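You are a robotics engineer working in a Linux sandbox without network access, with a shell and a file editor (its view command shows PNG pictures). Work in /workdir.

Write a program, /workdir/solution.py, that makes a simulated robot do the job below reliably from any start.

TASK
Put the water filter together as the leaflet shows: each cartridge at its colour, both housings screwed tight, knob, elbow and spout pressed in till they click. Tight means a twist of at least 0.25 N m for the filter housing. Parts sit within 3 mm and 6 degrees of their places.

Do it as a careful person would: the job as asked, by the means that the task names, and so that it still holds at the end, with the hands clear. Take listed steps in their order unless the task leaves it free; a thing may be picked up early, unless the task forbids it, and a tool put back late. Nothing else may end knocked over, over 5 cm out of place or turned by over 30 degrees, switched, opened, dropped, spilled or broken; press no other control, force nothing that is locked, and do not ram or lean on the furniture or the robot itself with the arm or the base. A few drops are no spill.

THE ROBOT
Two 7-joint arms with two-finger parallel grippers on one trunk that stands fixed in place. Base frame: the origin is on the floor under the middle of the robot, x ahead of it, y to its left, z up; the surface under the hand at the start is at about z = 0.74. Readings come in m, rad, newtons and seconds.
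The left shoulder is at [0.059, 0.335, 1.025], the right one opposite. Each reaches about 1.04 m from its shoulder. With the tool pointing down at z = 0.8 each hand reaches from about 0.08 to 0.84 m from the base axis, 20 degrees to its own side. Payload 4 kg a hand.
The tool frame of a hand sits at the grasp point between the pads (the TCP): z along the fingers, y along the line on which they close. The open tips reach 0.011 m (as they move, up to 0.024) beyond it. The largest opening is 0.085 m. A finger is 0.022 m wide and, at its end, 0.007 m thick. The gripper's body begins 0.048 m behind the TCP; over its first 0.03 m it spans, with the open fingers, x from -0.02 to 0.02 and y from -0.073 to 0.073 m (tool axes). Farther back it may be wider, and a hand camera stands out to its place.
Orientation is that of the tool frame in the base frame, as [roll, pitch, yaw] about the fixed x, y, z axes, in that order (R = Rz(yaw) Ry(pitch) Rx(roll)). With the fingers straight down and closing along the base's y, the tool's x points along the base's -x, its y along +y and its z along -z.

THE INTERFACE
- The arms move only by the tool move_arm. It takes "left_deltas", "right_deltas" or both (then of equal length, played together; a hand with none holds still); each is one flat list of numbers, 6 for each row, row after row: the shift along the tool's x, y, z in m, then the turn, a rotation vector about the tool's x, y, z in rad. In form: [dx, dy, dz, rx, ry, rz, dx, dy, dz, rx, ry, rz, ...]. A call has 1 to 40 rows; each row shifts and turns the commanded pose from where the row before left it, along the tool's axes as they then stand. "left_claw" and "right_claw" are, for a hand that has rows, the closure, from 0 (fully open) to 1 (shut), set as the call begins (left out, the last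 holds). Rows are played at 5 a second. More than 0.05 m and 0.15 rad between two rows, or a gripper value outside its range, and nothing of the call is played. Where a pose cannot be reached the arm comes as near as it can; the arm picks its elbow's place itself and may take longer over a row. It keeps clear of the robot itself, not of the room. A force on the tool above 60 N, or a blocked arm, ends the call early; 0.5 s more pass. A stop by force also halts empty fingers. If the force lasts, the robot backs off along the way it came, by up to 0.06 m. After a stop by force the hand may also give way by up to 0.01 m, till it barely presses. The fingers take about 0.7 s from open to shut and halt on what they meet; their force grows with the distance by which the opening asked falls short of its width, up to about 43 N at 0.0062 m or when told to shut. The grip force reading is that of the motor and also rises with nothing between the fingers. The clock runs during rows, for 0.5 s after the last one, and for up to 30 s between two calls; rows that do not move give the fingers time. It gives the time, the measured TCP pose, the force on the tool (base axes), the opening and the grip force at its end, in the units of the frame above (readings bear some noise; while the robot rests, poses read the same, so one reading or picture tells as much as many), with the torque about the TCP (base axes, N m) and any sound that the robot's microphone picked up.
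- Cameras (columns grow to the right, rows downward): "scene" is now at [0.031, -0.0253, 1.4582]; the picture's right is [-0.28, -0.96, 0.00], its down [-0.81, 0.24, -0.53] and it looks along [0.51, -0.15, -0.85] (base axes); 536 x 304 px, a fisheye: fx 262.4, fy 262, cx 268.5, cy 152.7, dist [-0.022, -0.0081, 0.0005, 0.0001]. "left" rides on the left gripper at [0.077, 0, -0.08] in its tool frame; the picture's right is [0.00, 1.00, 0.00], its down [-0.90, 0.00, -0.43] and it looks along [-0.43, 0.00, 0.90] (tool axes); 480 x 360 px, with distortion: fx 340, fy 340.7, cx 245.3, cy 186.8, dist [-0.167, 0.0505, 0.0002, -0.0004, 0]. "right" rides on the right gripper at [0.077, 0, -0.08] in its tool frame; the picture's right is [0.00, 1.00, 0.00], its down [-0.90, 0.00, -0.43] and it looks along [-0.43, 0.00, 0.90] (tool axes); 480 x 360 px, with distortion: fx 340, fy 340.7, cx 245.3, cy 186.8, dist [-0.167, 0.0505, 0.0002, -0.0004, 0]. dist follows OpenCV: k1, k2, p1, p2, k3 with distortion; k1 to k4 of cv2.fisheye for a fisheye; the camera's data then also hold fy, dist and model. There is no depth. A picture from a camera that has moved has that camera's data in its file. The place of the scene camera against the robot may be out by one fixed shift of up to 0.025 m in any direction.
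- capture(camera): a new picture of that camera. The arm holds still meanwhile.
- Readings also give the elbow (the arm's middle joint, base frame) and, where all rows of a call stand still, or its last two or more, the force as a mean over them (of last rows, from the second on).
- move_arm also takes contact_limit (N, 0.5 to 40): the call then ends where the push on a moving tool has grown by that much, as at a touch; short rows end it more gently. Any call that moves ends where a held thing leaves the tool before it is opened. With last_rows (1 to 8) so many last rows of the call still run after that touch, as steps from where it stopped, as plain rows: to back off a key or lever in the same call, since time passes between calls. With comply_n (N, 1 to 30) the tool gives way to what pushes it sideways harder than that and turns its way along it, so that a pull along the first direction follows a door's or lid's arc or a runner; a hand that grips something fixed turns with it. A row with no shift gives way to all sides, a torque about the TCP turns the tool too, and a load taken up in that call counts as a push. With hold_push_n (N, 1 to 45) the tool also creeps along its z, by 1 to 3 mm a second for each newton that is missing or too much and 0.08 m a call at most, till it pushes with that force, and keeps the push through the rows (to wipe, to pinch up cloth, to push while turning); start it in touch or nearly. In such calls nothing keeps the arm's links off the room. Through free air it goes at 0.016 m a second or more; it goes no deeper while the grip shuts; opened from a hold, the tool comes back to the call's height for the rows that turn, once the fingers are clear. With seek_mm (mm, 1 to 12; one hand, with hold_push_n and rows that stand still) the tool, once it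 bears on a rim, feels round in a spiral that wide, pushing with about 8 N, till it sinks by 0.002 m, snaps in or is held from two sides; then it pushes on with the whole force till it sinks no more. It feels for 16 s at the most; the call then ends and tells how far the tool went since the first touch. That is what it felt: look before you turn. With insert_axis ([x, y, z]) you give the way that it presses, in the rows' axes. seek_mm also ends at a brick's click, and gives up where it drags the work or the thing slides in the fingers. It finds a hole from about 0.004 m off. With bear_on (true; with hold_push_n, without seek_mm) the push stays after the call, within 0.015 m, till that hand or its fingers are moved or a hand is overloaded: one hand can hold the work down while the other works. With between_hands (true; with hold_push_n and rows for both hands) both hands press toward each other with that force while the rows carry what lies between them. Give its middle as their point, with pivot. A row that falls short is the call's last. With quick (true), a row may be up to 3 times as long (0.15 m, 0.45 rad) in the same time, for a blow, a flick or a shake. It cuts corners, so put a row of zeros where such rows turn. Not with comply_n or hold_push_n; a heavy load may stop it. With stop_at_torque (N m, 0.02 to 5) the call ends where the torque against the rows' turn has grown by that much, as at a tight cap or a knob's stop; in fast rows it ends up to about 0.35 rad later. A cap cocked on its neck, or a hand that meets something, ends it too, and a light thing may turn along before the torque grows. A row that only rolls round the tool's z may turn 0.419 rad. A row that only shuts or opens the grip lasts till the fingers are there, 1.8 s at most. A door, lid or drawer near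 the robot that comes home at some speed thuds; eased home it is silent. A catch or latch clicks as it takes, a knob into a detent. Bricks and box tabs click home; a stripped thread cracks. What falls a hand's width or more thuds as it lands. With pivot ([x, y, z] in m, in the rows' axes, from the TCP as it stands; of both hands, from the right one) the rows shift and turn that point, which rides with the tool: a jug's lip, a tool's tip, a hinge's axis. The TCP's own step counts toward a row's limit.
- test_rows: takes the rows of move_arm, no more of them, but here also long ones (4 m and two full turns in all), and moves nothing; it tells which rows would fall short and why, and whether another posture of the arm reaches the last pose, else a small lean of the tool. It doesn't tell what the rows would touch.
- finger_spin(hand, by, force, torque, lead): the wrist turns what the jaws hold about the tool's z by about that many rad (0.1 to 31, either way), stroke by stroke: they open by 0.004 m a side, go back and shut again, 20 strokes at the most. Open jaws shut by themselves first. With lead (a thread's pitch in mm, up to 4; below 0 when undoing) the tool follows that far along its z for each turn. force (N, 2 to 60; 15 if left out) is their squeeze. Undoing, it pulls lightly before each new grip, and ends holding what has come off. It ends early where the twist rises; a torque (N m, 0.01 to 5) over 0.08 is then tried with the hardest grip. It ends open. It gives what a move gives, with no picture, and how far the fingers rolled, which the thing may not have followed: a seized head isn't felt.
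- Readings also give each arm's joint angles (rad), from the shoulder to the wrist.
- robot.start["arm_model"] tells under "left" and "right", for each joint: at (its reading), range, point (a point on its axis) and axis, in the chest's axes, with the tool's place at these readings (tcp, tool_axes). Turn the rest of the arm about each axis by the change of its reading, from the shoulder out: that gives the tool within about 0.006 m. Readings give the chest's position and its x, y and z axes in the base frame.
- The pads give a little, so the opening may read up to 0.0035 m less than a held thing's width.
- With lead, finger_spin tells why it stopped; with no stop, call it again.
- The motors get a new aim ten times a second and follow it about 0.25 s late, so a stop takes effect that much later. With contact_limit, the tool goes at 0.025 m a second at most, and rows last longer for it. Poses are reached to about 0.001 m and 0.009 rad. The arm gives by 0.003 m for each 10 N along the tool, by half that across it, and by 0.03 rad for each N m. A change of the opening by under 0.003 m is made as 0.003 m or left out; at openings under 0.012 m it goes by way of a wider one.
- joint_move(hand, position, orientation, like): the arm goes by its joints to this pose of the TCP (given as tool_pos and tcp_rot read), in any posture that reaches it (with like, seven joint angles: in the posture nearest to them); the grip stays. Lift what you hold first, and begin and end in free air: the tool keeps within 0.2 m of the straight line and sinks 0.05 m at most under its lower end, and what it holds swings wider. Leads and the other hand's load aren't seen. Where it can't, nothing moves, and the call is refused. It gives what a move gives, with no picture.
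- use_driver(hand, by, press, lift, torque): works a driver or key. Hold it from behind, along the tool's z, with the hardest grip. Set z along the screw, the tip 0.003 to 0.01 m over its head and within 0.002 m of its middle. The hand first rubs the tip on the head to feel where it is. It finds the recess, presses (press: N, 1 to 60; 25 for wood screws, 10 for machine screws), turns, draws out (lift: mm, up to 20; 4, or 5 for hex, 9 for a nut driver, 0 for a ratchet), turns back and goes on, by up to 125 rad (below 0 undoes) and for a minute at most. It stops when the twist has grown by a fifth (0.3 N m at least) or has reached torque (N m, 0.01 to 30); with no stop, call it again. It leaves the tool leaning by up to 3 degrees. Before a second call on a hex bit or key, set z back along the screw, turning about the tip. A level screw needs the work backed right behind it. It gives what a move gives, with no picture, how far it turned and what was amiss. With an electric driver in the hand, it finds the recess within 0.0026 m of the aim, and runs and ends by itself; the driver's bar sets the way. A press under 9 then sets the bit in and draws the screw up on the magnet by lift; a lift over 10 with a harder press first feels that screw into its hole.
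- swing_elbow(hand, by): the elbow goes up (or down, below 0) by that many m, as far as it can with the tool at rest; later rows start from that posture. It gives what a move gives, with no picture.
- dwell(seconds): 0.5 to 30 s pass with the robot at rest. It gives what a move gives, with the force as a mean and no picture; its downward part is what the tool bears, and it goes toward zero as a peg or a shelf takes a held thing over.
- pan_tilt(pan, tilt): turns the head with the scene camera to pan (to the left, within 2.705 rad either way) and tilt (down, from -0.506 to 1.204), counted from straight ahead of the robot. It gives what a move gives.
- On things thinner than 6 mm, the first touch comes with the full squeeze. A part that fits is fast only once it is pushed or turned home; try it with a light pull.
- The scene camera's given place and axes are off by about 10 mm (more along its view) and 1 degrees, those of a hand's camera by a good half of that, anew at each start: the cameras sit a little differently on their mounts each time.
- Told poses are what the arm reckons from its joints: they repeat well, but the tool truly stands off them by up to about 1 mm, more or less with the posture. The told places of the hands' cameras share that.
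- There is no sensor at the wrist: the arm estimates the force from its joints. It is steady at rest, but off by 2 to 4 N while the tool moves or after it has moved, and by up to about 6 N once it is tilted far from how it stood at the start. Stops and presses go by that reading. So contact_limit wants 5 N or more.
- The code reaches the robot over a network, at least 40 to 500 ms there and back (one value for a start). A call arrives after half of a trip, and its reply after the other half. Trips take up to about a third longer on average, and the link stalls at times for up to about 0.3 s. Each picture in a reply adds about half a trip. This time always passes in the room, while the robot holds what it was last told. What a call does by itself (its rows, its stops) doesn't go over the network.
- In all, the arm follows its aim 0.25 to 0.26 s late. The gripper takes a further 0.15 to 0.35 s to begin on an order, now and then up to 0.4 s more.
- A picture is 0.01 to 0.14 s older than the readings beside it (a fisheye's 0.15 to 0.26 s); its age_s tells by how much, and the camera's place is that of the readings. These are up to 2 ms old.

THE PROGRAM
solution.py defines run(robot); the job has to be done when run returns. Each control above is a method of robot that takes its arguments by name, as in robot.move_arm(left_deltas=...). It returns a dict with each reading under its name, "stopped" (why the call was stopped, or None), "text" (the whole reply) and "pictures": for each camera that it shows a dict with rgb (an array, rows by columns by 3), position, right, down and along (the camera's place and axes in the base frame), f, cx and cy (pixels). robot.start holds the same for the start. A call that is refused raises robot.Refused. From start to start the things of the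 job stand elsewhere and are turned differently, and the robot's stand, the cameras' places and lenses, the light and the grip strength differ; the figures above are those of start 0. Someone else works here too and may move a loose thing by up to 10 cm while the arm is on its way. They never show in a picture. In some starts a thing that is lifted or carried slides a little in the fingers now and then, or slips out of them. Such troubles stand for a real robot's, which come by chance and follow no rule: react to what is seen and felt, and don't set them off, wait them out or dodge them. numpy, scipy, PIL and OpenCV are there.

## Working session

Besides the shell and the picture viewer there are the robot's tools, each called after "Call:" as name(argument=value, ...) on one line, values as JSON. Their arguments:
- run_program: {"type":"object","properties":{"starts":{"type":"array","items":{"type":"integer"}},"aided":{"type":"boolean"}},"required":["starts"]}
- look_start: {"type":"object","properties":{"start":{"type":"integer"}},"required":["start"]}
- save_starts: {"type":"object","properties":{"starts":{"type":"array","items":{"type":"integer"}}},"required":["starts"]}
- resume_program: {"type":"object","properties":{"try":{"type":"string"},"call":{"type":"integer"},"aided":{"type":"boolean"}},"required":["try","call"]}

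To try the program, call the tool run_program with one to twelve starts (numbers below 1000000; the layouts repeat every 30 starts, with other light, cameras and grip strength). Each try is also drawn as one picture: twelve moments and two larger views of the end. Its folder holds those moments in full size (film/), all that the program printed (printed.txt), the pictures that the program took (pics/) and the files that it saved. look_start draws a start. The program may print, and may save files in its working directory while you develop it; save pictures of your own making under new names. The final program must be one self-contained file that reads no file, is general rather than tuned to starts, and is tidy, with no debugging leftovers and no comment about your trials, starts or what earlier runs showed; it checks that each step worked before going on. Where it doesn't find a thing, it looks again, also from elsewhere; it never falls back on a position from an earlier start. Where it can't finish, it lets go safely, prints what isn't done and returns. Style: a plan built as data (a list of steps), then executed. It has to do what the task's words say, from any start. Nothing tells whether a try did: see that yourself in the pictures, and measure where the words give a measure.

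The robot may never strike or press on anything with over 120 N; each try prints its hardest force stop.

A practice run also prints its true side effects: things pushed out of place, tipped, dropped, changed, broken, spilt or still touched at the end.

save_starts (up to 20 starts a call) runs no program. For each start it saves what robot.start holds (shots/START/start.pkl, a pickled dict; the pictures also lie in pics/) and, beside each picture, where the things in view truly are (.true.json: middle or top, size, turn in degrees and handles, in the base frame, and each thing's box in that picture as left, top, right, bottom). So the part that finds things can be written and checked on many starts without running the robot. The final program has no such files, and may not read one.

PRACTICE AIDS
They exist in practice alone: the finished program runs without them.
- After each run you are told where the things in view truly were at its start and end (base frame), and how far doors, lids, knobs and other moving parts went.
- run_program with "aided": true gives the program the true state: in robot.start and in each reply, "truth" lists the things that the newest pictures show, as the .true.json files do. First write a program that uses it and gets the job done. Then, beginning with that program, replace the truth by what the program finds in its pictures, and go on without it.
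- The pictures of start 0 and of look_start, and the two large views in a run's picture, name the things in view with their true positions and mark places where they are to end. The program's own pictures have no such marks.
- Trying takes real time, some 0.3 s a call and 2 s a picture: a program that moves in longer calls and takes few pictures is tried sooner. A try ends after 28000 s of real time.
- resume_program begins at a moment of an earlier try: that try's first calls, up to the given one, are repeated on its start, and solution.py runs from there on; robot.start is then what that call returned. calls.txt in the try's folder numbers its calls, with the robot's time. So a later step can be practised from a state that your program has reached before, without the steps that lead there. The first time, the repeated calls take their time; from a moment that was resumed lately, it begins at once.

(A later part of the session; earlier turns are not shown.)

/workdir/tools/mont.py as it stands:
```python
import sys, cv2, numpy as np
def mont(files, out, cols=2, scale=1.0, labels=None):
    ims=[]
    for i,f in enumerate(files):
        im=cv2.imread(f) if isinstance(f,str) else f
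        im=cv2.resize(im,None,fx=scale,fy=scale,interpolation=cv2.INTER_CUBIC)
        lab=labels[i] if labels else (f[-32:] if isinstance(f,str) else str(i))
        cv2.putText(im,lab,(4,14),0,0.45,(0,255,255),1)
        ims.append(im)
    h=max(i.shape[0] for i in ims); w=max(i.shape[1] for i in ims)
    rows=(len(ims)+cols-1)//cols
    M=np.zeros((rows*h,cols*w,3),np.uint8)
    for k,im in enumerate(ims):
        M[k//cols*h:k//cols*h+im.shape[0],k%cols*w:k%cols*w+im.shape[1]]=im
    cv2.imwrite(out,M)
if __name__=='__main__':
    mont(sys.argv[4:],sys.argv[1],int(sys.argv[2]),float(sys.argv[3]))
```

```bash
cd /workdir; cut -c1-330 runs/008_start28/log.txt | head -75
```

```text
[1] t=1.9 move_arm  {} p_s [ 314.6 -190.9  327.6] F [-1.0, 1.1, -0.7] M [-0.23, -0.08, -0.08] w 0.0853 g 0.0 stop None | right joints allow a turn about the tool's z of: [6.283, -1.047] {"right joints allow a turn about the tool's z of": [6.283, -1.047]}
[2] t=6.8 joint_move  {'hand': 'left'} p_s [-170.2 -110.1  129.6] F [0.1, 0.2, -2.2] M [-0.09, 0.07, -0.22] w 0.0853 g 0.0 stop None |  {}
[3] t=8.3 move_arm grip {'left_claw': 0.24882629107981213} p_s [-169.9 -110.3  129.9] F [0.0, 0.4, -2.1] M [-0.06, 0.14, -0.18] w 0.0645 g 0.0 stop None | left joints allow a turn about the tool's z of: [2.618, -5.061] {'left_mean force': [0.04, 0.39, -2.09], 'right_mean force': [-1.37, 0.91, -1.98], "left joints allow a turn ab
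[4] t=10.3 move_arm  {} p_s [-165.4 -103.6   66.5] F [-12.5, 1.2, 40.6] M [0.09, -2.47, 0.18] w 0.066 g 8.2 stop None | left joints allow a turn about the tool's z of: [2.618, -5.236] {"left joints allow a turn about the tool's z of": [2.618, -5.236]}
[5]    truth sealing ring [-255. -110.   21.] yaw -90.0 tilt 0 [0.052, 0.051, 0.004] [0.759, 0.763]
[5]    truth sealing ring [-170. -110.   21.] yaw -90.0 tilt 0 [0.052, 0.051, 0.004] [0.759, 0.763]
[6] t=13.1 move_arm grip {'left_claw': 0.41314553990610325} p_s [-168.  -102.1   68.3] F [-10.0, 3.3, 44.5] M [0.06, -2.06, 0.35] w 0.0508 g 6.1 stop None | left joints allow a turn about the tool's z of: [2.618, -5.236] {'left_mean force': [-10.73, 2.99, 43.71], 'right_mean force': [-0.76, 1.13, -2.74], "left joints allow a tur
[7]    truth sealing ring [-255. -110.   21.] yaw -90.0 tilt 0 [0.052, 0.051, 0.004] [0.759, 0.763]
[7]    truth sealing ring [-170. -110.   21.] yaw -90.0 tilt 0 [0.052, 0.051, 0.004] [0.759, 0.763]
[8] t=15.2 move_arm  {} p_s [-169.8 -110.5  149.5] F [-0.4, 0.1, -2.0] M [-0.03, 0.01, 0.01] w 0.0495 g 0.1 stop None | left joints allow a turn about the tool's z of: [2.618, -5.061] {"left joints allow a turn about the tool's z of": [2.618, -5.061]}
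[9]    truth sealing ring [-255. -110.   21.] yaw -90.0 tilt 0 [0.052, 0.051, 0.004] [0.759, 0.763]
[9]    truth sealing ring [-170. -110.   21.] yaw -90.0 tilt 0 [0.052, 0.051, 0.004] [0.759, 0.763]
[10] t=17.8 move_arm  {} p_s [-44.6  11.4 122.5] F [-0.7, 0.0, -1.3] M [-0.2, 0.12, -0.01] w 0.0495 g 0.1 stop None | left joints allow a turn about the tool's z of: [2.094, -4.538] {"left joints allow a turn about the tool's z of": [2.094, -4.538]}
[11] t=19.2 move_arm  {} p_s [-45.   11.2  81.6] F [-1.2, -0.3, -1.6] M [-0.12, 0.01, -0.07] w 0.0495 g 0.1 stop None | left joints allow a turn about the tool's z of: [2.094, -4.538] {"left joints allow a turn about the tool's z of": [2.094, -4.538]}
[12]    truth sealing ring [-255. -110.   21.] yaw -90.0 tilt 0 [0.052, 0.051, 0.004] [0.759, 0.763]
[12]    truth sealing ring [-170. -110.   21.] yaw -90.0 tilt 0 [0.052, 0.051, 0.004] [0.759, 0.763]
[13] t=21.6 move_arm  {'contact_limit': 8} p_s [-44.9  11.4  64.9] F [0.1, -0.3, 0.2] M [0.08, 0.25, -0.08] w 0.0495 g 0.1 stop None | left joints allow a turn about the tool's z of: [2.094, -4.538] {"left joints allow a turn about the tool's z of": [2.094, -4.538]}
[14]    truth sealing ring [-255. -110.   21.] yaw -90.0 tilt 0 [0.052, 0.051, 0.004] [0.759, 0.763]
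[14]    truth sealing ring [-170. -110.   21.] yaw -90.0 tilt 0 [0.052, 0.051, 0.004] [0.759, 0.763]
[15] t=24.2 move_arm grip {'left_claw': 0.295774647887324} p_s [-44.9  11.4  63.9] F [0.5, 0.0, -1.3] M [-0.04, 0.22, -0.06] w 0.0595 g 0.1 stop None | left joints allow a turn about the tool's z of: [2.094, -4.538] {'left_mean force': [0.3, -0.05, -0.79], 'right_mean force': [-1.06, 0.86, -3.88], "left joints allow a turn about
[16]    truth sealing ring [-255. -110.   21.] yaw -90.0 tilt 0 [0.052, 0.051, 0.004] [0.759, 0.763]
[16]    truth sealing ring [-170. -110.   21.] yaw -90.0 tilt 0 [0.052, 0.051, 0.004] [0.759, 0.763]
[17] t=26.1 move_arm  {} p_s [-45.1  11.6 124.4] F [0.4, 0.4, -2.7] M [-0.08, 0.26, 0.06] w 0.0595 g 0.1 stop None | left joints allow a turn about the tool's z of: [2.094, -4.538] {"left joints allow a turn about the tool's z of": [2.094, -4.538]}
[18]    truth sealing ring [-255. -110.   21.] yaw -90.0 tilt 0 [0.052, 0.051, 0.004] [0.759, 0.763]
[18]    truth sealing ring [-170. -110.   21.] yaw -90.0 tilt 0 [0.052, 0.051, 0.004] [0.759, 0.763]
[19] t=29.9 joint_move  {'hand': 'left'} p_s [-255.1 -110.4  130.4] F [0.4, -1.3, -2.4] M [0.27, 0.24, 0.07] w 0.0595 g 0.0 stop None |  {}
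[20] t=31.3 move_arm grip {'left_claw': 0.24882629107981213} p_s [-254.9 -110.3  130.1] F [0.6, -1.4, -2.6] M [0.29, 0.24, 0.04] w 0.0635 g 0.1 stop None | left joints allow a turn about the tool's z of: [2.443, -5.411] {'left_mean force': [0.64, -1.4, -2.64], 'right_mean force': [-0.89, 0.7, -4.01], "left joints allow a turn ab
[21] t=33.4 move_arm  {} p_s [-254.9 -109.5   37.9] F [-0.4, 0.6, -0.8] M [-0.13, 0.19, 0.11] w 0.0635 g 0.0 stop None | left joints allow a turn about the tool's z of: [2.443, -5.411] {"left joints allow a turn about the tool's z of": [2.443, -5.411]}
[22]    truth sealing ring [-255. -110.   21.] yaw -90.0 tilt 0 [0.052, 0.051, 0.004] [0.759, 0.763]
[22]    truth sealing ring [-170. -110.   21.] yaw -90.0 tilt 0 [0.052, 0.051, 0.004] [0.759, 0.763]
[23] t=36.1 move_arm grip {'left_claw': 0.42488262910798114} p_s [-254.9 -109.5   38.1] F [-0.3, 0.6, -1.2] M [-0.11, 0.19, 0.11] w 0.0493 g 0.2 stop None | left joints allow a turn about the tool's z of: [2.443, -5.411] {'left_mean force': [-0.37, 0.58, -1.1], 'right_mean force': [-1.14, 0.63, -3.86], "left joints allow a turn 
[24]    truth sealing ring [-255. -109.   21.] yaw -90.0 tilt 0 [0.052, 0.051, 0.004] [0.759, 0.763]
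[24]    truth sealing ring [-170. -110.   21.] yaw -90.0 tilt 0 [0.052, 0.051, 0.004] [0.759, 0.763]
[25] t=38.3 move_arm  {} p_s [-255.2 -109.6  148.4] F [0.0, 0.6, -1.8] M [-0.08, 0.03, -0.08] w 0.0488 g 0.0 stop None | left joints allow a turn about the tool's z of: [2.443, -5.411] {"left joints allow a turn about the tool's z of": [2.443, -5.411]}
[26]    truth sealing ring [-255. -109.   21.] yaw -90.0 tilt 0 [0.052, 0.051, 0.004] [0.759, 0.763]
[26]    truth sealing ring [-170. -110.   21.] yaw -90.0 tilt 0 [0.052, 0.051, 0.004] [0.759, 0.763]
[27] t=42.0 move_arm  {} p_s [ 45.5  11.9 119.6] F [0.2, 0.1, -2.2] M [0.04, 0.11, 0.18] w 0.0488 g 0.1 stop None | left joints allow a turn about the tool's z of: [2.094, -4.189] {"left joints allow a turn about the tool's z of": [2.094, -4.189]}
[28] t=43.4 move_arm  {} p_s [45.3 11.8 79.9] F [0.7, -1.4, -3.1] M [0.07, 0.2, -0.14] w 0.0488 g 0.2 stop None | left joints allow a turn about the tool's z of: [2.094, -4.189] {"left joints allow a turn about the tool's z of": [2.094, -4.189]}
[29]    truth sealing ring [-255. -109.   21.] yaw -90.0 tilt 0 [0.052, 0.051, 0.004] [0.759, 0.763]
[29]    truth sealing ring [-170. -110.   21.] yaw -90.0 tilt 0 [0.052, 0.051, 0.004] [0.759, 0.763]
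[30] t=45.8 move_arm  {'contact_limit': 8} p_s [45.5 12.6 64.8] F [-0.1, 0.4, 1.9] M [-0.03, 0.26, 0.21] w 0.0488 g 0.2 stop None | left joints allow a turn about the tool's z of: [2.094, -4.189] {"left joints allow a turn about the tool's z of": [2.094, -4.189]}
[31]    truth sealing ring [-255. -109.   21.] yaw -90.0 tilt 0 [0.052, 0.051, 0.004] [0.759, 0.763]
[31]    truth sealing ring [-170. -110.   21.] yaw -90.0 tilt 0 [0.052, 0.051, 0.004] [0.759, 0.763]
[32] t=48.3 move_arm grip {'left_claw': 0.295774647887324} p_s [45.6 11.5 62.7] F [1.1, 0.7, 1.3] M [-0.17, 0.29, 0.08] w 0.06 g 0.6 stop None | left joints allow a turn about the tool's z of: [2.094, -4.189] {'left_mean force': [0.63, 0.66, 1.25], 'right_mean force': [-0.87, 0.64, -4.02], "left joints allow a turn about the too
[33]    truth sealing ring [-255. -109.   21.] yaw -90.0 tilt 0 [0.052, 0.051, 0.004] [0.759, 0.763]
[33]    truth sealing ring [-170. -110.   21.] yaw -90.0 tilt 0 [0.052, 0.051, 0.004] [0.759, 0.763]
[34] t=50.6 move_arm  {} p_s [ 45.3  11.7 121.9] F [0.0, -0.3, -1.4] M [-0.22, 0.08, 0.01] w 0.06 g 0.1 stop None | left joints allow a turn about the tool's z of: [2.094, -4.189] {"left joints allow a turn about the tool's z of": [2.094, -4.189]}
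[35]    truth sealing ring [-255. -109.   21.] yaw -90.0 tilt 0 [0.052, 0.051, 0.004] [0.759, 0.763]
[35]    truth sealing ring [-170. -110.   21.] yaw -90.0 tilt 0 [0.052, 0.051, 0.004] [0.759, 0.763]
[36] t=53.0 move_arm  {} p_s [ 44.8  10.6 163.2] F [-0.9, -0.4, -1.3] M [-0.17, -0.02, 0.03] w 0.06 g 0.0 stop None | left hand out of reach, approached as far as the arm can: row 2 (row 2: joint 4 at its end (1 is at the shoulder); short by 0.009 m and 0.0 rad) left joints allow a turn about the tool's z of: [1.92, -4.014] {'le
[37] t=55.9 move_arm  {'left_claw': 0.295774647887324} p_s [-178.9  -45.6  160. ] F [0.9, -0.9, -2.3] M [0.01, 0.29, 0.0] w 0.06 g 0.1 stop None | left joints allow a turn about the tool's z of: [2.269, -5.061] {"left joints allow a turn about the tool's z of": [2.269, -5.061]}
[38] t=57.6 move_arm  {} p_s [-178.9  -44.1   81.3] F [-0.2, -0.2, -2.4] M [-0.14, 0.27, -0.08] w 0.06 g 0.1 stop None | left joints allow a turn about the tool's z of: [2.269, -5.061] {"left joints allow a turn about the tool's z of": [2.269, -5.061]}
[39] t=60.0 move_arm grip {'left_claw': 1.0} p_s [-178.6  -45.    81.9] F [-1.3, -0.3, -1.7] M [0.0, 0.13, -0.06] w 0.0335 g 53.7 stop None | left joints allow a turn about the tool's z of: [2.269, -5.061] {'left_mean force': [-0.82, -0.32, -1.89], 'right_mean force': [-0.69, 1.11, -4.11], "left joints allow a turn about the too
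[40]    truth pleated cartridge [-178.  -45.   59.] yaw 11.0 tilt 1 [0.034, 0.034, 0.092] [0.752, 0.845]
[40]    truth resin cartridge [-214.   33.   58.] yaw 51.0 tilt 0 [0.034, 0.034, 0.092] [0.752, 0.844]
[41] t=62.2 move_arm  {} p_s [-179.4  -45.9  191.6] F [0.6, -0.1, -2.1] M [-0.01, 0.24, 0.06] w 0.0335 g 53.5 stop None | left joints allow a turn about the tool's z of: [2.269, -4.887] {"left joints allow a turn about the tool's z of": [2.269, -4.887]}
[42] t=64.0 move_arm  {} p_s [-45.1  10.2 194.9] F [0.1, 1.5, -1.2] M [-0.36, 0.14, -0.08] w 0.0335 g 53.4 stop None | left joints allow a turn about the tool's z of: [2.094, -4.363] {"left joints allow a turn about the tool's z of": [2.094, -4.363]}
[43] t=65.5 move_arm  {} p_s [-45.2  10.3 149.8] F [-0.2, 0.3, -2.5] M [-0.17, 0.1, -0.17] w 0.0335 g 53.9 stop None | left joints allow a turn about the tool's z of: [2.094, -4.538] {"left joints allow a turn about the tool's z of": [2.094, -4.538]}
[44]    truth pleated cartridge [-45.  11. 127.] yaw 11.0 tilt 1 [0.034, 0.034, 0.092] [0.82, 0.913]
[44]    truth resin cartridge [-214.   33.   58.] yaw 51.0 tilt 0 [0.034, 0.034, 0.092] [0.752, 0.844]
[45] t=68.6 move_arm  {'contact_limit': 8} p_s [-45.5  10.7 127.9] F [0.3, 0.4, -0.8] M [-0.13, 0.08, -0.04] w 0.0335 g 54.2 stop stopped in row 8 (left hand): the force on the tool changed by as much as was asked; the commanded pose now lies on the row's line, as far along as the tool got | left joints allow a turn about the to
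[46]    truth pleated cartridge [-45.  11. 104.] yaw 11.0 tilt 1 [0.034, 0.034, 0.092] [0.798, 0.891]
[46]    truth resin cartridge [-214.   33.   58.] yaw 51.0 tilt 0 [0.034, 0.034, 0.092] [0.752, 0.844]
[47] t=71.6 move_arm push {'hold_push_n': 15} p_s [-44.8  12.2 127.5] F [-2.6, 2.8, 14.4] M [-0.06, 0.67, -0.02] w 0.0335 g 53.5 stop None | left joints allow a turn about the tool's z of: [2.094, -4.538] {'left_mean force': [-2.53, 2.43, 12.26], 'right_mean force': [-0.78, 1.22, -4.15], "left joints allow a turn about the tool'
[48]    truth pleated cartridge [-45.  12. 104.] yaw 11.0 tilt 0 [0.034, 0.034, 0.092] [0.798, 0.891]
[48]    truth resin cartridge [-214.   33.   58.] yaw 51.0 tilt 0 [0.034, 0.034, 0.092] [0.752, 0.844]
[48]    truth filter base [ 0.  0. 44.] yaw -90.0 tilt 0 [0.25, 0.1, 0.064] [0.752, 0.816]
[49] t=74.5 move_arm grip {'left_claw': 0.41314553990610325} p_s [-44.8  12.4 127.7] F [0.5, -0.1, -1.7] M [-0.2, 0.17, 0.12] w 0.05 g 0.0 stop None | left joints allow a turn about the tool's z of: [2.094, -4.538] {'left_mean force': [0.11, 0.0, -1.9], 'right_mean force': [-0.74, 0.73, -4.11], "left joints allow a turn about th
[50] t=75.8 move_arm  {} p_s [-45.4  10.2 164.3] F [-0.5, 1.0, -2.9] M [-0.11, 0.05, -0.02] w 0.05 g 0.0 stop None | left joints allow a turn about the tool's z of: [2.094, -4.538] {"left joints allow a turn about the tool's z of": [2.094, -4.538]}
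[51]    truth pleated cartridge [-45.  13. 104.] yaw 11.0 tilt 0 [0.034, 0.034, 0.092] [0.798, 0.89]
[51]    truth resin cartridge [-214.   33.   58.] yaw 51.0 tilt 0 [0.034, 0.034, 0.092] [0.752, 0.844]
[51]    truth filter base [ 0.  0. 44.] yaw -90.0 tilt 0 [0.25, 0.1, 0.064] [0.752, 0.816]
[52] t=77.6 move_arm  {} p_s [-45.1   9.8 214.2] F [1.2, -0.2, -2.1] M [-0.01, 0.21, 0.24] w 0.05 g 0.0 stop None | left joints allow a turn about the tool's z of: [1.92, -4.363] {"left joints allow a turn about the tool's z of": [1.92, -4.363]}
[53] t=79.8 move_arm  {'left_claw': 0.295774647887324} p_s [-214.4   32.2  157.3] F [0.3, -1.1, -1.9] M [-0.12, 0.2, 0.04] w 0.06 g 0.1 stop None | left joints allow a turn about the tool's z of: [1.92, -4.887] {"left joints allow a turn about the tool's z of": [1.92, -4.887]}
[54] t=81.5 move_arm  {} p_s [-213.9   32.6   79.5] F [-0.7, 0.3, -2.4] M [-0.12, 0.03, 0.01] w 0.06 g 0.1 stop None | left joints allow a turn about the tool's z of: [1.92, -4.887] {"left joints allow a turn about the tool's z of": [1.92, -4.887]}
```

```bash
cd /workdir; cat > tools/slim.sh <<'EOF'
#!/bin/bash
sed -E "s/(left|right) joints allow a turn about the tool's z of: \[[^]]*\]//g; s/\{.(left_mean|right_mean|left joints|right joints).*$//; s/stop None \|//; s/move_arm//; s/ +/ /g; s/the force on the tool changed by as much as was asked; the commanded pose now lies on the row's line, as far along as the tool got//; s/_claw': ([0-9.]{1,4})[0-9]*/ \1/" "$@"
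EOF
chmod +x tools/slim.sh; tools/slim.sh runs/008_start28/log.txt | sed -n '76,200p' | grep -v "pleated\|filter base" | cut -c1-420 | head -60; for s in 58 88 118; do echo == $s; tools/slim.sh runs/008_start$s/log.txt | grep -E "^\[(2[1-9]|3[0-5])\]" | grep -v "\-170" | cut -c1-160; done
```

```text
[55] t=83.9 grip {'left 1.0} p_s [-213.9 32.3 79.9] F [0.3, -0.4, 1.2] M [-0.01, 0.38, -0.03] w 0.034 g 53.2 
[56] truth resin cartridge [-214. 33. 58.] yaw 51.0 tilt 1 [0.034, 0.034, 0.092] [0.752, 0.845]
[57] t=86.2 {} p_s [-214.2 31.9 189.6] F [0.4, 0.2, -2.2] M [-0.11, 0.09, 0.03] w 0.034 g 53.0 
[58] t=89.5 {} p_s [ 30.1 10.2 191.4] F [0.0, 0.2, -2.7] M [-0.18, 0.05, -0.05] w 0.0335 g 52.4 left hand out of reach, approached as far as the arm can: row 9 (row 9: joint 4 at its end (1 is at the shoulder); short by 0.015 m and 0.0 rad) {'left hand out of reach, approached as far as the arm can': 'row 9 (row 9: joint 4 at its end (1 is at the shoulder); short by 0.015 m and 0.0 rad)', "left joints allow a turn ab
[59] t=91.0 {} p_s [ 29.7 10.5 146.4] F [1.0, 0.1, -2.7] M [0.04, 0.15, -0.03] w 0.0335 g 52.6 
[60] truth resin cartridge [ 26. 11. 126.] yaw 19.0 tilt 70 [0.034, 0.034, 0.092] [0.827, 0.904]
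[61] t=94.0 {'contact_limit': 8} p_s [ 29.6 11.3 115.4] F [-0.4, -0.4, -2.4] M [-0.07, -0.07, 0.08] w 0.0335 g 53.0 
[62] truth resin cartridge [26. 11. 95.] yaw 19.0 tilt 70 [0.034, 0.034, 0.092] [0.796, 0.874]
[63] t=96.9 push {'hold_push_n': 15} p_s [ 29.4 12.8 108.3] F [-3.8, 4.0, 14.2] M [-0.17, 0.52, 0.06] w 0.0335 g 53.0 
[64] truth resin cartridge [26. 14. 88.] yaw 19.0 tilt 69 [0.034, 0.034, 0.092] [0.789, 0.867]
[65] t=100.2 grip {'left 0.41} p_s [ 29.1 13.3 108.3] F [0.4, -0.7, -2.4] M [0.0, 0.38, 0.15] w 0.0505 g 0.0 
[66] t=101.5 {} p_s [ 30.6 10.9 144.1] F [-0.1, -1.1, -3.1] M [0.04, 0.17, 0.02] w 0.0505 g 0.1 
[67] truth resin cartridge [20. 14. 82.] yaw 28.0 tilt 58 [0.034, 0.034, 0.092] [0.778, 0.867]
[68] t=104.0 {'left 0.29} p_s [ 43.4 -128.3 177.2] F [0.8, -0.1, -2.4] M [-0.05, 0.23, -0.07] w 0.0605 g 0.1 
[69] t=107.4 {} p_s [ 42.4 -127.1 30.3] F [-1.5, 2.0, 9.5] M [-0.09, 0.3, 0.15] w 0.0607 g 3.3 
[70] t=110.0 grip {'left 1.0} p_s [ 44.5 -127.7 34.2] F [-2.8, 3.3, 16.2] M [-0.31, 0.55, -0.15] w 0.0415 g 51.4 
[71] truth centring ring [-289. 62. 16.] yaw -6.0 tilt 0 [0.042, 0.041, 0.008] [0.752, 0.76]
[71] truth centring ring [ 43. -127. 16.] yaw -177.0 tilt 0 [0.042, 0.041, 0.008] [0.752, 0.76]
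[72] t=112.6 {} p_s [ 43.6 -127.9 178.3] F [-0.1, 0.1, -2.6] M [0.02, 0.2, -0.16] w 0.0415 g 51.4 
[73] t=117.7 {} p_s [ 45.1 9. 165.7] F [1.2, 0.3, -3.6] M [-0.19, 0.3, 0.06] w 0.0415 g 51.7 
[74] truth centring ring [-289. 62. 16.] yaw -6.0 tilt 0 [0.042, 0.041, 0.008] [0.752, 0.76]
[74] truth centring ring [ 44. 9. 147.] yaw -177.0 tilt 0 [0.042, 0.041, 0.008] [0.883, 0.892]
[75] t=120.6 {'contact_limit': 8} p_s [ 46.5 10.2 140.4] F [0.1, -0.1, -2.3] M [-0.01, -0.08, 0.19] w 0.0415 g 51.1 
[76] truth centring ring [-289. 62. 16.] yaw -6.0 tilt 0 [0.042, 0.041, 0.008] [0.752, 0.76]
[76] truth centring ring [ 45. 11. 122.] yaw -178.0 tilt 1 [0.042, 0.041, 0.008] [0.858, 0.866]
[77] t=123.6 push {'hold_push_n': 10} p_s [ 45.8 12.1 136.2] F [1.2, -0.7, 10.3] M [0.1, 0.08, 0.08] w 0.0415 g 51.5 
[78] t=126.0 grip {'left 0.35} p_s [ 45.8 12.1 135.7] F [-0.5, -0.4, -2.7] M [-0.03, -0.01, 0.13] w 0.0553 g 0.0 
[79] t=127.4 {} p_s [ 45.5 10.1 155.4] F [0.0, 0.6, -1.8] M [-0.06, -0.13, -0.05] w 0.0553 g 0.0 
[80] truth centring ring [-289. 62. 16.] yaw -6.0 tilt 0 [0.042, 0.041, 0.008] [0.752, 0.76]
[80] truth resin cartridge [19. 14. 82.] yaw 26.0 tilt 59 [0.034, 0.034, 0.092] [0.778, 0.866]
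[80] truth centring ring [ 77. -90. 16.] yaw 89.0 tilt 0 [0.042, 0.041, 0.008] [0.752, 0.76]
[81] t=131.4 {} p_s [-230.4 -120.2 241.2] F [-0.9, 0.5, -2.2] M [-0.1, 0.0, -0.02] w 0.0553 g 0.0 
[82] t=136.3 joint_move {'hand': 'right'} p_s [175. 65. 200.] F [-1.1, -0.7, -0.9] M [0.02, -0.21, 0.07] w 0.0853 g 0.0 {}
[83] t=138.4 {} p_s [174.8 65.1 84.6] F [-0.6, 0.3, -2.0] M [-0.19, -0.06, -0.07] w 0.0853 g 0.1 
[84] t=141.1 grip {'right 1.0} p_s [174.9 64.7 84.3] F [-0.6, 0.1, -2.5] M [-0.09, -0.05, -0.08] w 0.0587 g 50.2 
[85] truth filter housing [175. 65. 68.] yaw -90.0 tilt 0 [0.053, 0.052, 0.112] [0.752, 0.864]
[85] truth filter housing [258. 102. 37.] yaw 128.0 tilt 92 [0.053, 0.052, 0.112] [0.749, 0.804]
[86] t=143.4 {} p_s [175.1 64.1 226.6] F [0.9, -1.0, -3.0] M [0.11, 0.2, -0.08] w 0.0587 g 49.6 
[87] t=145.5 {} p_s [ 44.8 12.6 226.6] F [-0.2, -0.5, -3.1] M [0.12, 0.09, -0.04] w 0.0587 g 49.8 
[88] truth filter housing [ 45. 13. 210.] yaw -90.0 tilt 0 [0.053, 0.052, 0.112] [0.894, 1.006]
[88] truth filter housing [258. 102. 37.] yaw 128.0 tilt 92 [0.053, 0.052, 0.112] [0.749, 0.804]
[89] t=149.6 {'contact_limit': 8} p_s [ 43.4 13. 174.2] F [-0.1, 1.3, -1.2] M [0.1, 0.03, -0.1] w 0.0587 g 50.3 stop stopped in row 14 (right hand):  | stopped in row 14 (right hand): the force on the tool changed by as much as was asked; the commanded pose now lies on the row's line, as far along as the tool got 
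[90] truth centring ring [-289. 62. 16.] yaw -6.0 tilt 0 [0.042, 0.041, 0.008] [0.752, 0.76]
[90] truth centring ring [ 77. -90. 16.] yaw 89.0 tilt 0 [0.042, 0.041, 0.008] [0.752, 0.76]
[90] truth filter housing [ 43. 13. 158.] yaw -90.0 tilt 1 [0.053, 0.052, 0.112] [0.841, 0.954]
[90] truth filter housing [258. 102. 37.] yaw 128.0 tilt 92 [0.053, 0.052, 0.112] [0.749, 0.804]
[91] t=152.5 push {'hold_push_n': 8} p_s [ 43.3 13.6 173.7] F [0.5, 1.0, 7.5] M [0.5, -0.02, -0.06] w 0.0587 g 50.2 
[92] truth filter housing [ 43. 14. 157.] yaw -90.0 tilt 1 [0.053, 0.052, 0.112] [0.84, 0.954]
[92] truth filter housing [258. 102. 37.] yaw 128.0 tilt 92 [0.053, 0.052, 0.112] [0.749, 0.804]
[93] t=178.2 finger_spin {'hand': 'right', 'by': 12, 'force': 20, 'torque': 0.5, 'lead': 2} p_s [ 48.7 9.3 147.1] F [-0.4, -0.1, -1.4] M [0.07, -0.04, 0.12] w 0.0 g 41.3 stop the grip shut on nothing | heard: thud fingers rolled: 4.189 strokes: 2 stopped: the grip shut on nothing 
[94] truth filter housing [ 241. -331. -684.] yaw 170.0 tilt 0 [0.053, 0.052, 0.112] [0.0, 0.112]
[94] truth filter housing [258. 102. 37.] yaw 128.0 tilt 92 [0.053, 0.052, 0.112] [0.749, 0.804]
[95] t=181.1 finger_spin {'hand': 'right', 'by': 12, 'force': 20, 'torque': 0.5, 'lead': 2} p_s [ 48.7 9.3 147.1] F [-0.4, -0.1, -1.4] M [0.06, -0.05, 0.11] w 0.0 g 41.7 stop the jaws are shut, and hold nothing | fingers rolled: 0.0 strokes: 0 stopped: the jaws are shut, and hold nothing 
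[96] truth filter housing [ 241. -331. -684.] yaw 170.0 tilt 0 [0.053, 0.052, 0.112] [0.0, 0.112]
[96] truth filter housing [258. 102. 37.] yaw 128.0 tilt 92 [0.053, 0.052, 0.112] [0.749, 0.804]
[97] t=183.9 finger_spin {'hand': 'right', 'by': 12, 'force': 20, 'torque': 0.5, 'lead': 2} p_s [ 48.7 9.3 147.2] F [-0.4, -0.1, -1.4] M [0.07, -0.05, 0.12] w 0.0 g 41.6 stop the jaws are shut, and hold nothing | fingers rolled: 0.0 strokes: 0 stopped: the jaws are shut, and hold nothing 
[98] truth filter housing [ 241. -331. -684.] yaw 170.0 tilt 0 [0.053, 0.052, 0.112] [0.0, 0.112]
[98] truth filter housing [258. 102. 37.] yaw 128.0 tilt 92 [0.053, 0.052, 0.112] [0.749, 0.804]
[99] t=187.1 grip {'right 0.00} p_s [ 48.7 9.3 147.1] F [-0.4, -0.2, -1.4] M [0.07, -0.05, 0.11] w 0.0853 g 0.1 
[100] t=188.5 {} p_s [ 48.7 8.8 216.7] F [-0.3, 0.2, -1.4] M [-0.01, 0.03, -0.01] w 0.0853 g 0.0 
== 58
[21] t=28.1 {} p_s [-254.6 -110.2 38.3] F [-0.7, 0.3, 1.9] M [-0.12, -0.24, 0.16] w 0.0636 g 0.0 
[22] truth sealing ring [-255. -110. 21.] yaw -90.0 tilt 0 [0.052, 0.051, 0.004] [0.759, 0.763]
[23] t=30.3 grip {'left 0.46} p_s [-254.6 -110.4 38.1] F [-0.9, 0.1, 2.3] M [-0.11, -0.3, 0.12] w 0.046 g 1.7 
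[24] truth sealing ring [-255. -110. 21.] yaw -90.0 tilt 0 [0.052, 0.051, 0.004] [0.759, 0.763]
[25] t=31.9 {} p_s [-254.6 -109.9 148.8] F [-2.3, 1.3, 0.9] M [-0.22, -0.52, 0.01] w 0.0456 g 0.1 
[26] truth sealing ring [-254. -110. 21.] yaw -91.0 tilt 0 [0.052, 0.051, 0.004] [0.759, 0.763]
[27] t=35.8 {} p_s [ 46.5 10.8 121.9] F [-0.5, -0.6, 1.6] M [0.08, -0.3, 0.1] w 0.0456 g 0.0 
[28] t=37.8 {} p_s [46.6 10.9 80.4] F [-2.8, -1.3, 2.1] M [0.23, -0.55, 0.12] w 0.0456 g 0.1 
[29] truth sealing ring [-254. -110. 21.] yaw -91.0 tilt 0 [0.052, 0.051, 0.004] [0.759, 0.763]
[30] t=39.5 {'contact_limit': 8} p_s [46.9 11.4 65.6] F [-2.5, 0.0, 4.7] M [0.16, -0.39, 0.32] w 0.046 g 0.1 
[31] truth sealing ring [-254. -110. 21.] yaw -91.0 tilt 0 [0.052, 0.051, 0.004] [0.759, 0.763]
[32] t=41.5 grip {'left 0.29} p_s [47. 10.6 62.6] F [-2.2, -0.5, 2.8] M [0.27, -0.39, 0.3] w 0.06 g 0.2 
[33] truth sealing ring [-254. -110. 21.] yaw -91.0 tilt 0 [0.052, 0.051, 0.004] [0.759, 0.763]
[34] t=42.9 {} p_s [ 46.6 10.3 122.6] F [-1.6, -1.2, 1.1] M [0.11, -0.43, 0.23] w 0.06 g 0.0 
[35] truth sealing ring [-254. -110. 21.] yaw -91.0 tilt 0 [0.052, 0.051, 0.004] [0.759, 0.763]
== 88
[21] t=29.1 {} p_s [-255.1 -110.2 38. ] F [-0.2, 2.5, -0.1] M [-0.26, -0.07, 0.07] w 0.0639 g 0.0 
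[22] truth sealing ring [-255. -110. 21.] yaw -90.0 tilt 0 [0.052, 0.051, 0.004] [0.759, 0.763]
[23] t=31.7 grip {'left 0.53} p_s [-255. -110.1 38.1] F [-0.3, 3.6, 0.0] M [-0.4, -0.08, 0.06] w 0.0405 g 1.1 
[24] truth sealing ring [-255. -111. 21.] yaw -90.0 tilt 0 [0.052, 0.051, 0.004] [0.759, 0.763]
[25] t=33.4 {} p_s [-254.7 -109.7 147.9] F [-1.8, -0.3, -1.3] M [0.03, -0.31, 0.0] w 0.0399 g 0.1 
[26] truth sealing ring [-255. -108. 21.] yaw -90.0 tilt 0 [0.052, 0.051, 0.004] [0.759, 0.763]
[27] t=36.8 {} p_s [ 44.9 12.3 119.9] F [-1.3, 0.9, 0.2] M [-0.07, -0.19, 0.01] w 0.0399 g 0.0 
[28] t=38.1 {} p_s [44.3 13. 80.9] F [-1.2, -0.1, 0.7] M [0.02, -0.27, 0.0] w 0.0399 g 0.1 
[29] truth sealing ring [-255. -108. 21.] yaw -90.0 tilt 0 [0.052, 0.051, 0.004] [0.759, 0.763]
[30] t=39.9 {'contact_limit': 8} p_s [44.6 13.2 79.8] F [-0.7, 0.9, 0.9] M [-0.1, -0.27, -0.03] w 0.0399 g 0.8 stop stopped in row 4 (left hand):  | stopped in 
[31] truth sealing ring [-255. -108. 21.] yaw -90.0 tilt 0 [0.052, 0.051, 0.004] [0.759, 0.763]
[32] t=42.1 grip {'left 0.29} p_s [44.6 13. 79.7] F [-0.8, 0.9, 0.1] M [-0.1, -0.25, 0.0] w 0.06 g 0.0 
[33] truth sealing ring [-255. -108. 21.] yaw -90.0 tilt 0 [0.052, 0.051, 0.004] [0.759, 0.763]
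[34] t=43.5 {} p_s [ 45.1 12.8 140.2] F [-0.6, 0.2, -0.4] M [0.0, -0.19, -0.02] w 0.06 g 0.1 
[35] truth sealing ring [-255. -108. 21.] yaw -90.0 tilt 0 [0.052, 0.051, 0.004] [0.759, 0.763]
== 118
[21] t=34.7 {} p_s [-255.3 -86.2 41.7] F [1.4, -0.5, 1.7] M [0.08, 0.0, -0.08] w 0.022 g 0.0 stops so far: 1, the hardest at 88 N 
[22] truth sealing ring [-255. -110. 21.] yaw -90.0 tilt 0 [0.052, 0.051, 0.004] [0.759, 0.763]
[23] t=37.7 grip {'left 1.0} p_s [-255.3 -86.3 41.8] F [0.7, -0.7, 1.3] M [0.1, -0.03, -0.07] w 0.0065 g 54.4 stops so far: 1, the hardest at 88 N 
[24] truth sealing ring [-255. -108. 21.] yaw -90.0 tilt 1 [0.052, 0.051, 0.004] [0.759, 0.763]
[25] t=40.0 {} p_s [-254.9 -86.8 151.8] F [1.1, -1.1, -0.4] M [0.13, 0.01, -0.01] w 0.0065 g 53.8 stops so far: 1, the hardest at 88 N 
[26] truth sealing ring [-255. -109. 131.] yaw -90.0 tilt 1 [0.052, 0.051, 0.004] [0.869, 0.873]
[27] t=44.2 {} p_s [ 31.4 28.6 124.8] F [1.1, 0.7, 0.7] M [-0.03, 0.22, -0.05] w 0.0065 g 53.9 left hand out of reach, approached as far as the arm can: row 11 
[28] t=45.8 {} p_s [31.5 29.4 85.1] F [1.3, 0.0, 0.7] M [0.02, 0.19, 0.01] w 0.0065 g 53.4 stops so far: 1, the hardest at 88 N 
[29] truth sealing ring [31. 7. 63.] yaw -90.0 tilt 0 [0.052, 0.051, 0.004] [0.801, 0.806]
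[30] t=48.0 {'contact_limit': 8} p_s [31.5 29.3 82.6] F [-0.4, -0.3, 2.2] M [0.06, -0.03, -0.08] w 0.0065 g 53.9 stop stopped in row 4 (left hand):  | stops so 
[31] truth sealing ring [31. 7. 62.] yaw -90.0 tilt 0 [0.052, 0.051, 0.004] [0.8, 0.804]
[32] t=50.6 grip {'left 0.85} p_s [31.5 29.4 82.7] F [0.4, -0.3, 2.2] M [0.07, 0.0, -0.06] w 0.0121 g 0.0 stops so far: 1, the hardest at 88 N 
[33] truth sealing ring [31. 8. 56.] yaw -91.0 tilt 22 [0.052, 0.051, 0.004] [0.782, 0.81]
[34] t=53.3 {} p_s [ 30.8 27.7 141.8] F [-0.1, 0.1, -0.2] M [-0.06, 0.0, 0.01] w 0.0121 g 0.1 stops so far: 1, the hardest at 88 N 
[35] truth sealing ring [31. 8. 56.] yaw -91.0 tilt 22 [0.052, 0.051, 0.004] [0.782, 0.81]
```

```bash
cd /workdir; python3 tools/mont.py v/a.png 4 0.9 runs/008_start88/pics/022_left.png runs/008_start88/pics/024_left.png runs/008_start88/pics/026_left.png runs/008_start118/pics/024_left.png runs/008_start118/pics/029_left.png runs/008_start118/pics/031_left.png runs/008_start118/pics/033_left.png runs/008_start118/pics/035_left.png
```

```text
[ WARN:0@0.020] global loadsave.cpp:275 findDecoder imread_('runs/008_start88/pics/024_left.png'): can't open/read file: check file path/integrity
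Traceback (most recent call last):
  File "/workdir/tools/mont.py", line 17, in <module>
    mont(sys.argv[4:],sys.argv[1],int(sys.argv[2]),float(sys.argv[3]))
    ~~~~^^^^^^^^^^^^^^^^^^^^^^^^^^^^^^^^^^^^^^^^^^^^^^^^^^^^^^^^^^^^^^
  File "/workdir/tools/mont.py", line 6, in mont
    im=cv2.resize(im,None,fx=scale,fy=scale,interpolation=cv2.INTER_CUBIC)
cv2.error: OpenCV(4.12.0) /io/opencv/modules/imgproc/src/resize.cpp:4208: error: (-215:Assertion failed) !ssize.empty() in function 'resize'
```

View /workdir/v/a.png

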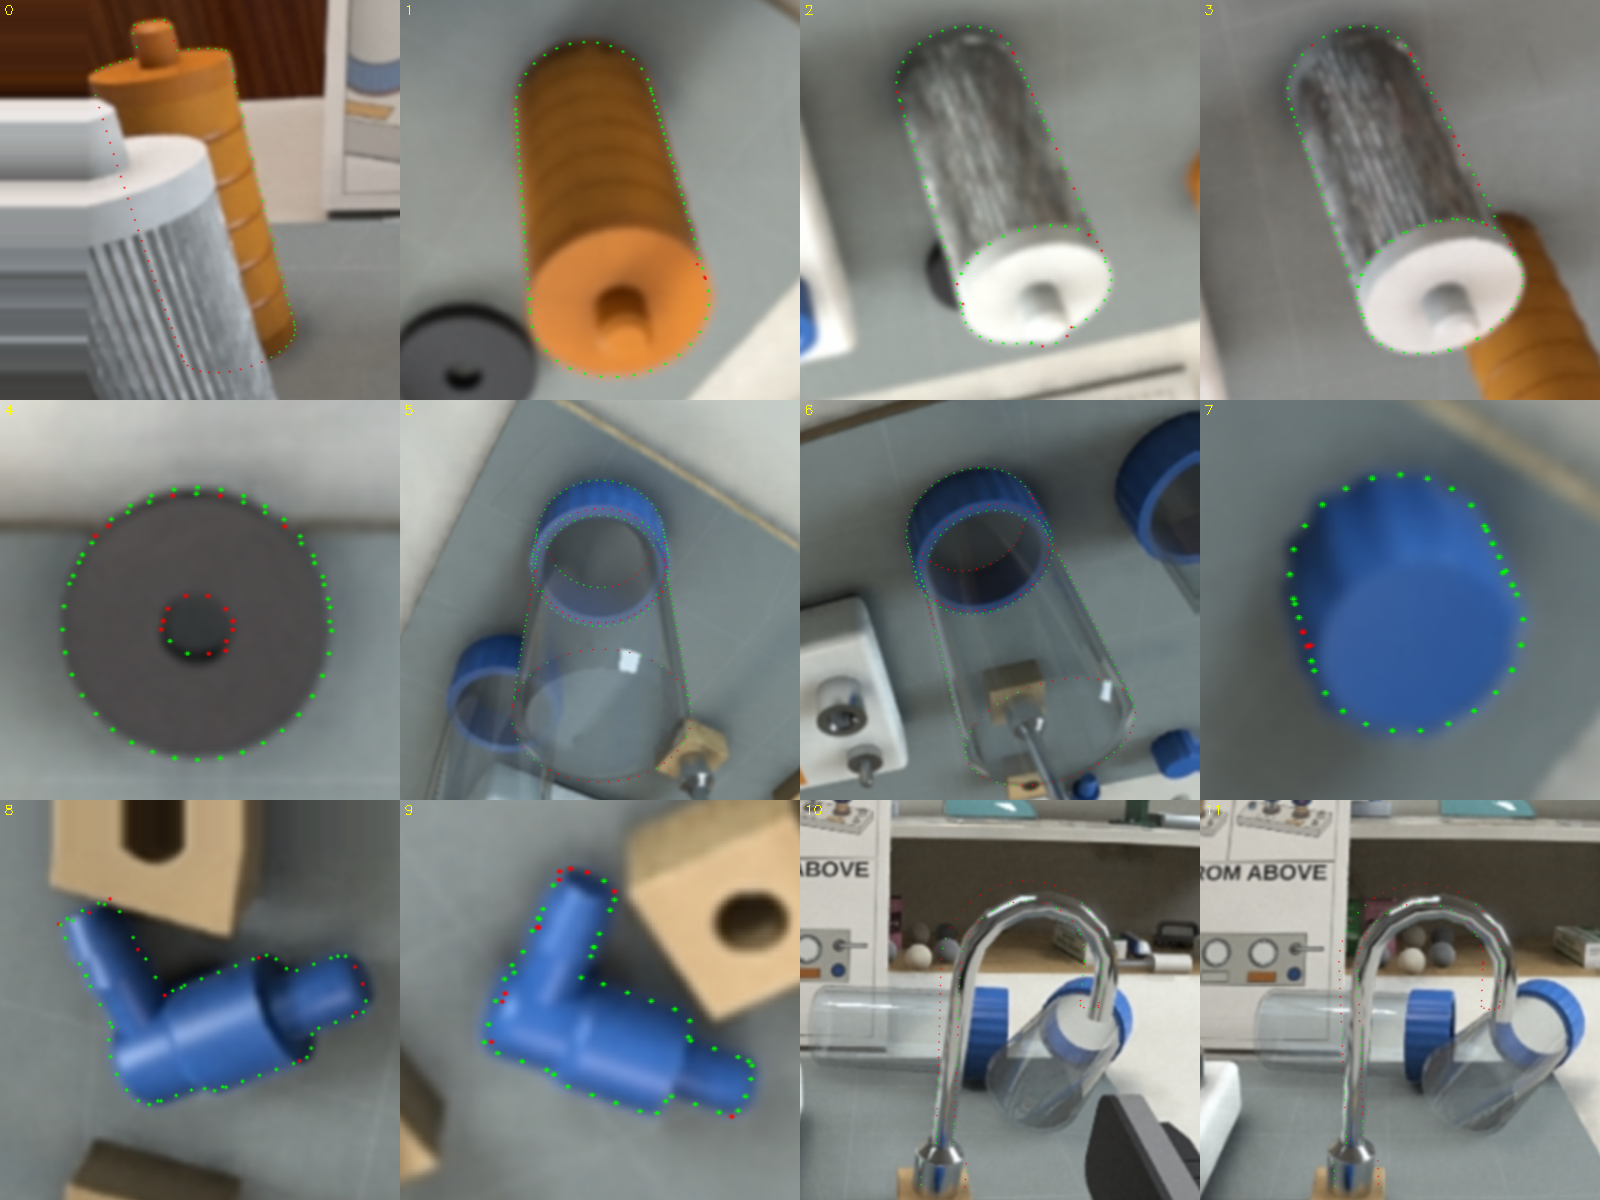

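```bash
cd /workdir; ls runs/008_start88/pics/*.png | xargs -n1 basename | tr '\n' ' '; head -30 runs/008_start88/calls.txt | cut -c1-150; A=(runs/008_start88/pics/0[0-9][0-9]_left.png); B=(runs/008_start118/pics/0[0-9][0-9]_left.png); python3 tools/mont.py v/a.png 4 0.9 ${A[@]:8:3} ${B[@]:9:1} ${B[@]:11:4}
```

```text
000_left.png 000_right.png 000_scene.png 006_left.png 009_left.png 011_left.png 015_left.png 017_left.png 019_left.png 022_left.png 027_left.png 029_left.png 031_left.png 035_left.png 037_left.png 040_left.png 042_left.png 048_left.png 053_left.png 055_left.png 058_left.png 062_left.png 068_left.png 073_left.png 075_left.png 078_left.png 081_left.png 087_left.png 090_left.png 093_left.png 098_left.png 104_right.png 108_right.png 110_right.png 113_right.png 116_right.png 118_right.png 120_right.png 124_right.png 1 1.8 s move_arm
2 6.4 s joint_move
3 7.8 s move_arm
4 9.8 s move_arm
5 9.9 s capture
6 12.1 s move_arm
7 12.3 s capture
8 13.9 s move_arm
9 14.1 s capture
10 16.0 s move_arm
11 17.4 s move_arm
12 17.6 s capture
13 18.9 s move_arm
14 19.1 s capture
15 21.1 s move_arm
16 21.3 s capture
17 22.5 s move_arm
18 22.6 s capture
19 25.9 s joint_move
20 27.2 s move_arm
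21 29.1 s move_arm
22 29.3 s capture
23 31.7 s move_arm
24 31.8 s capture
25 33.4 s move_arm
26 33.7 s capture
27 36.8 s move_arm
28 38.1 s move_arm
29 38.3 s capture
30 39.9 s move_arm
```

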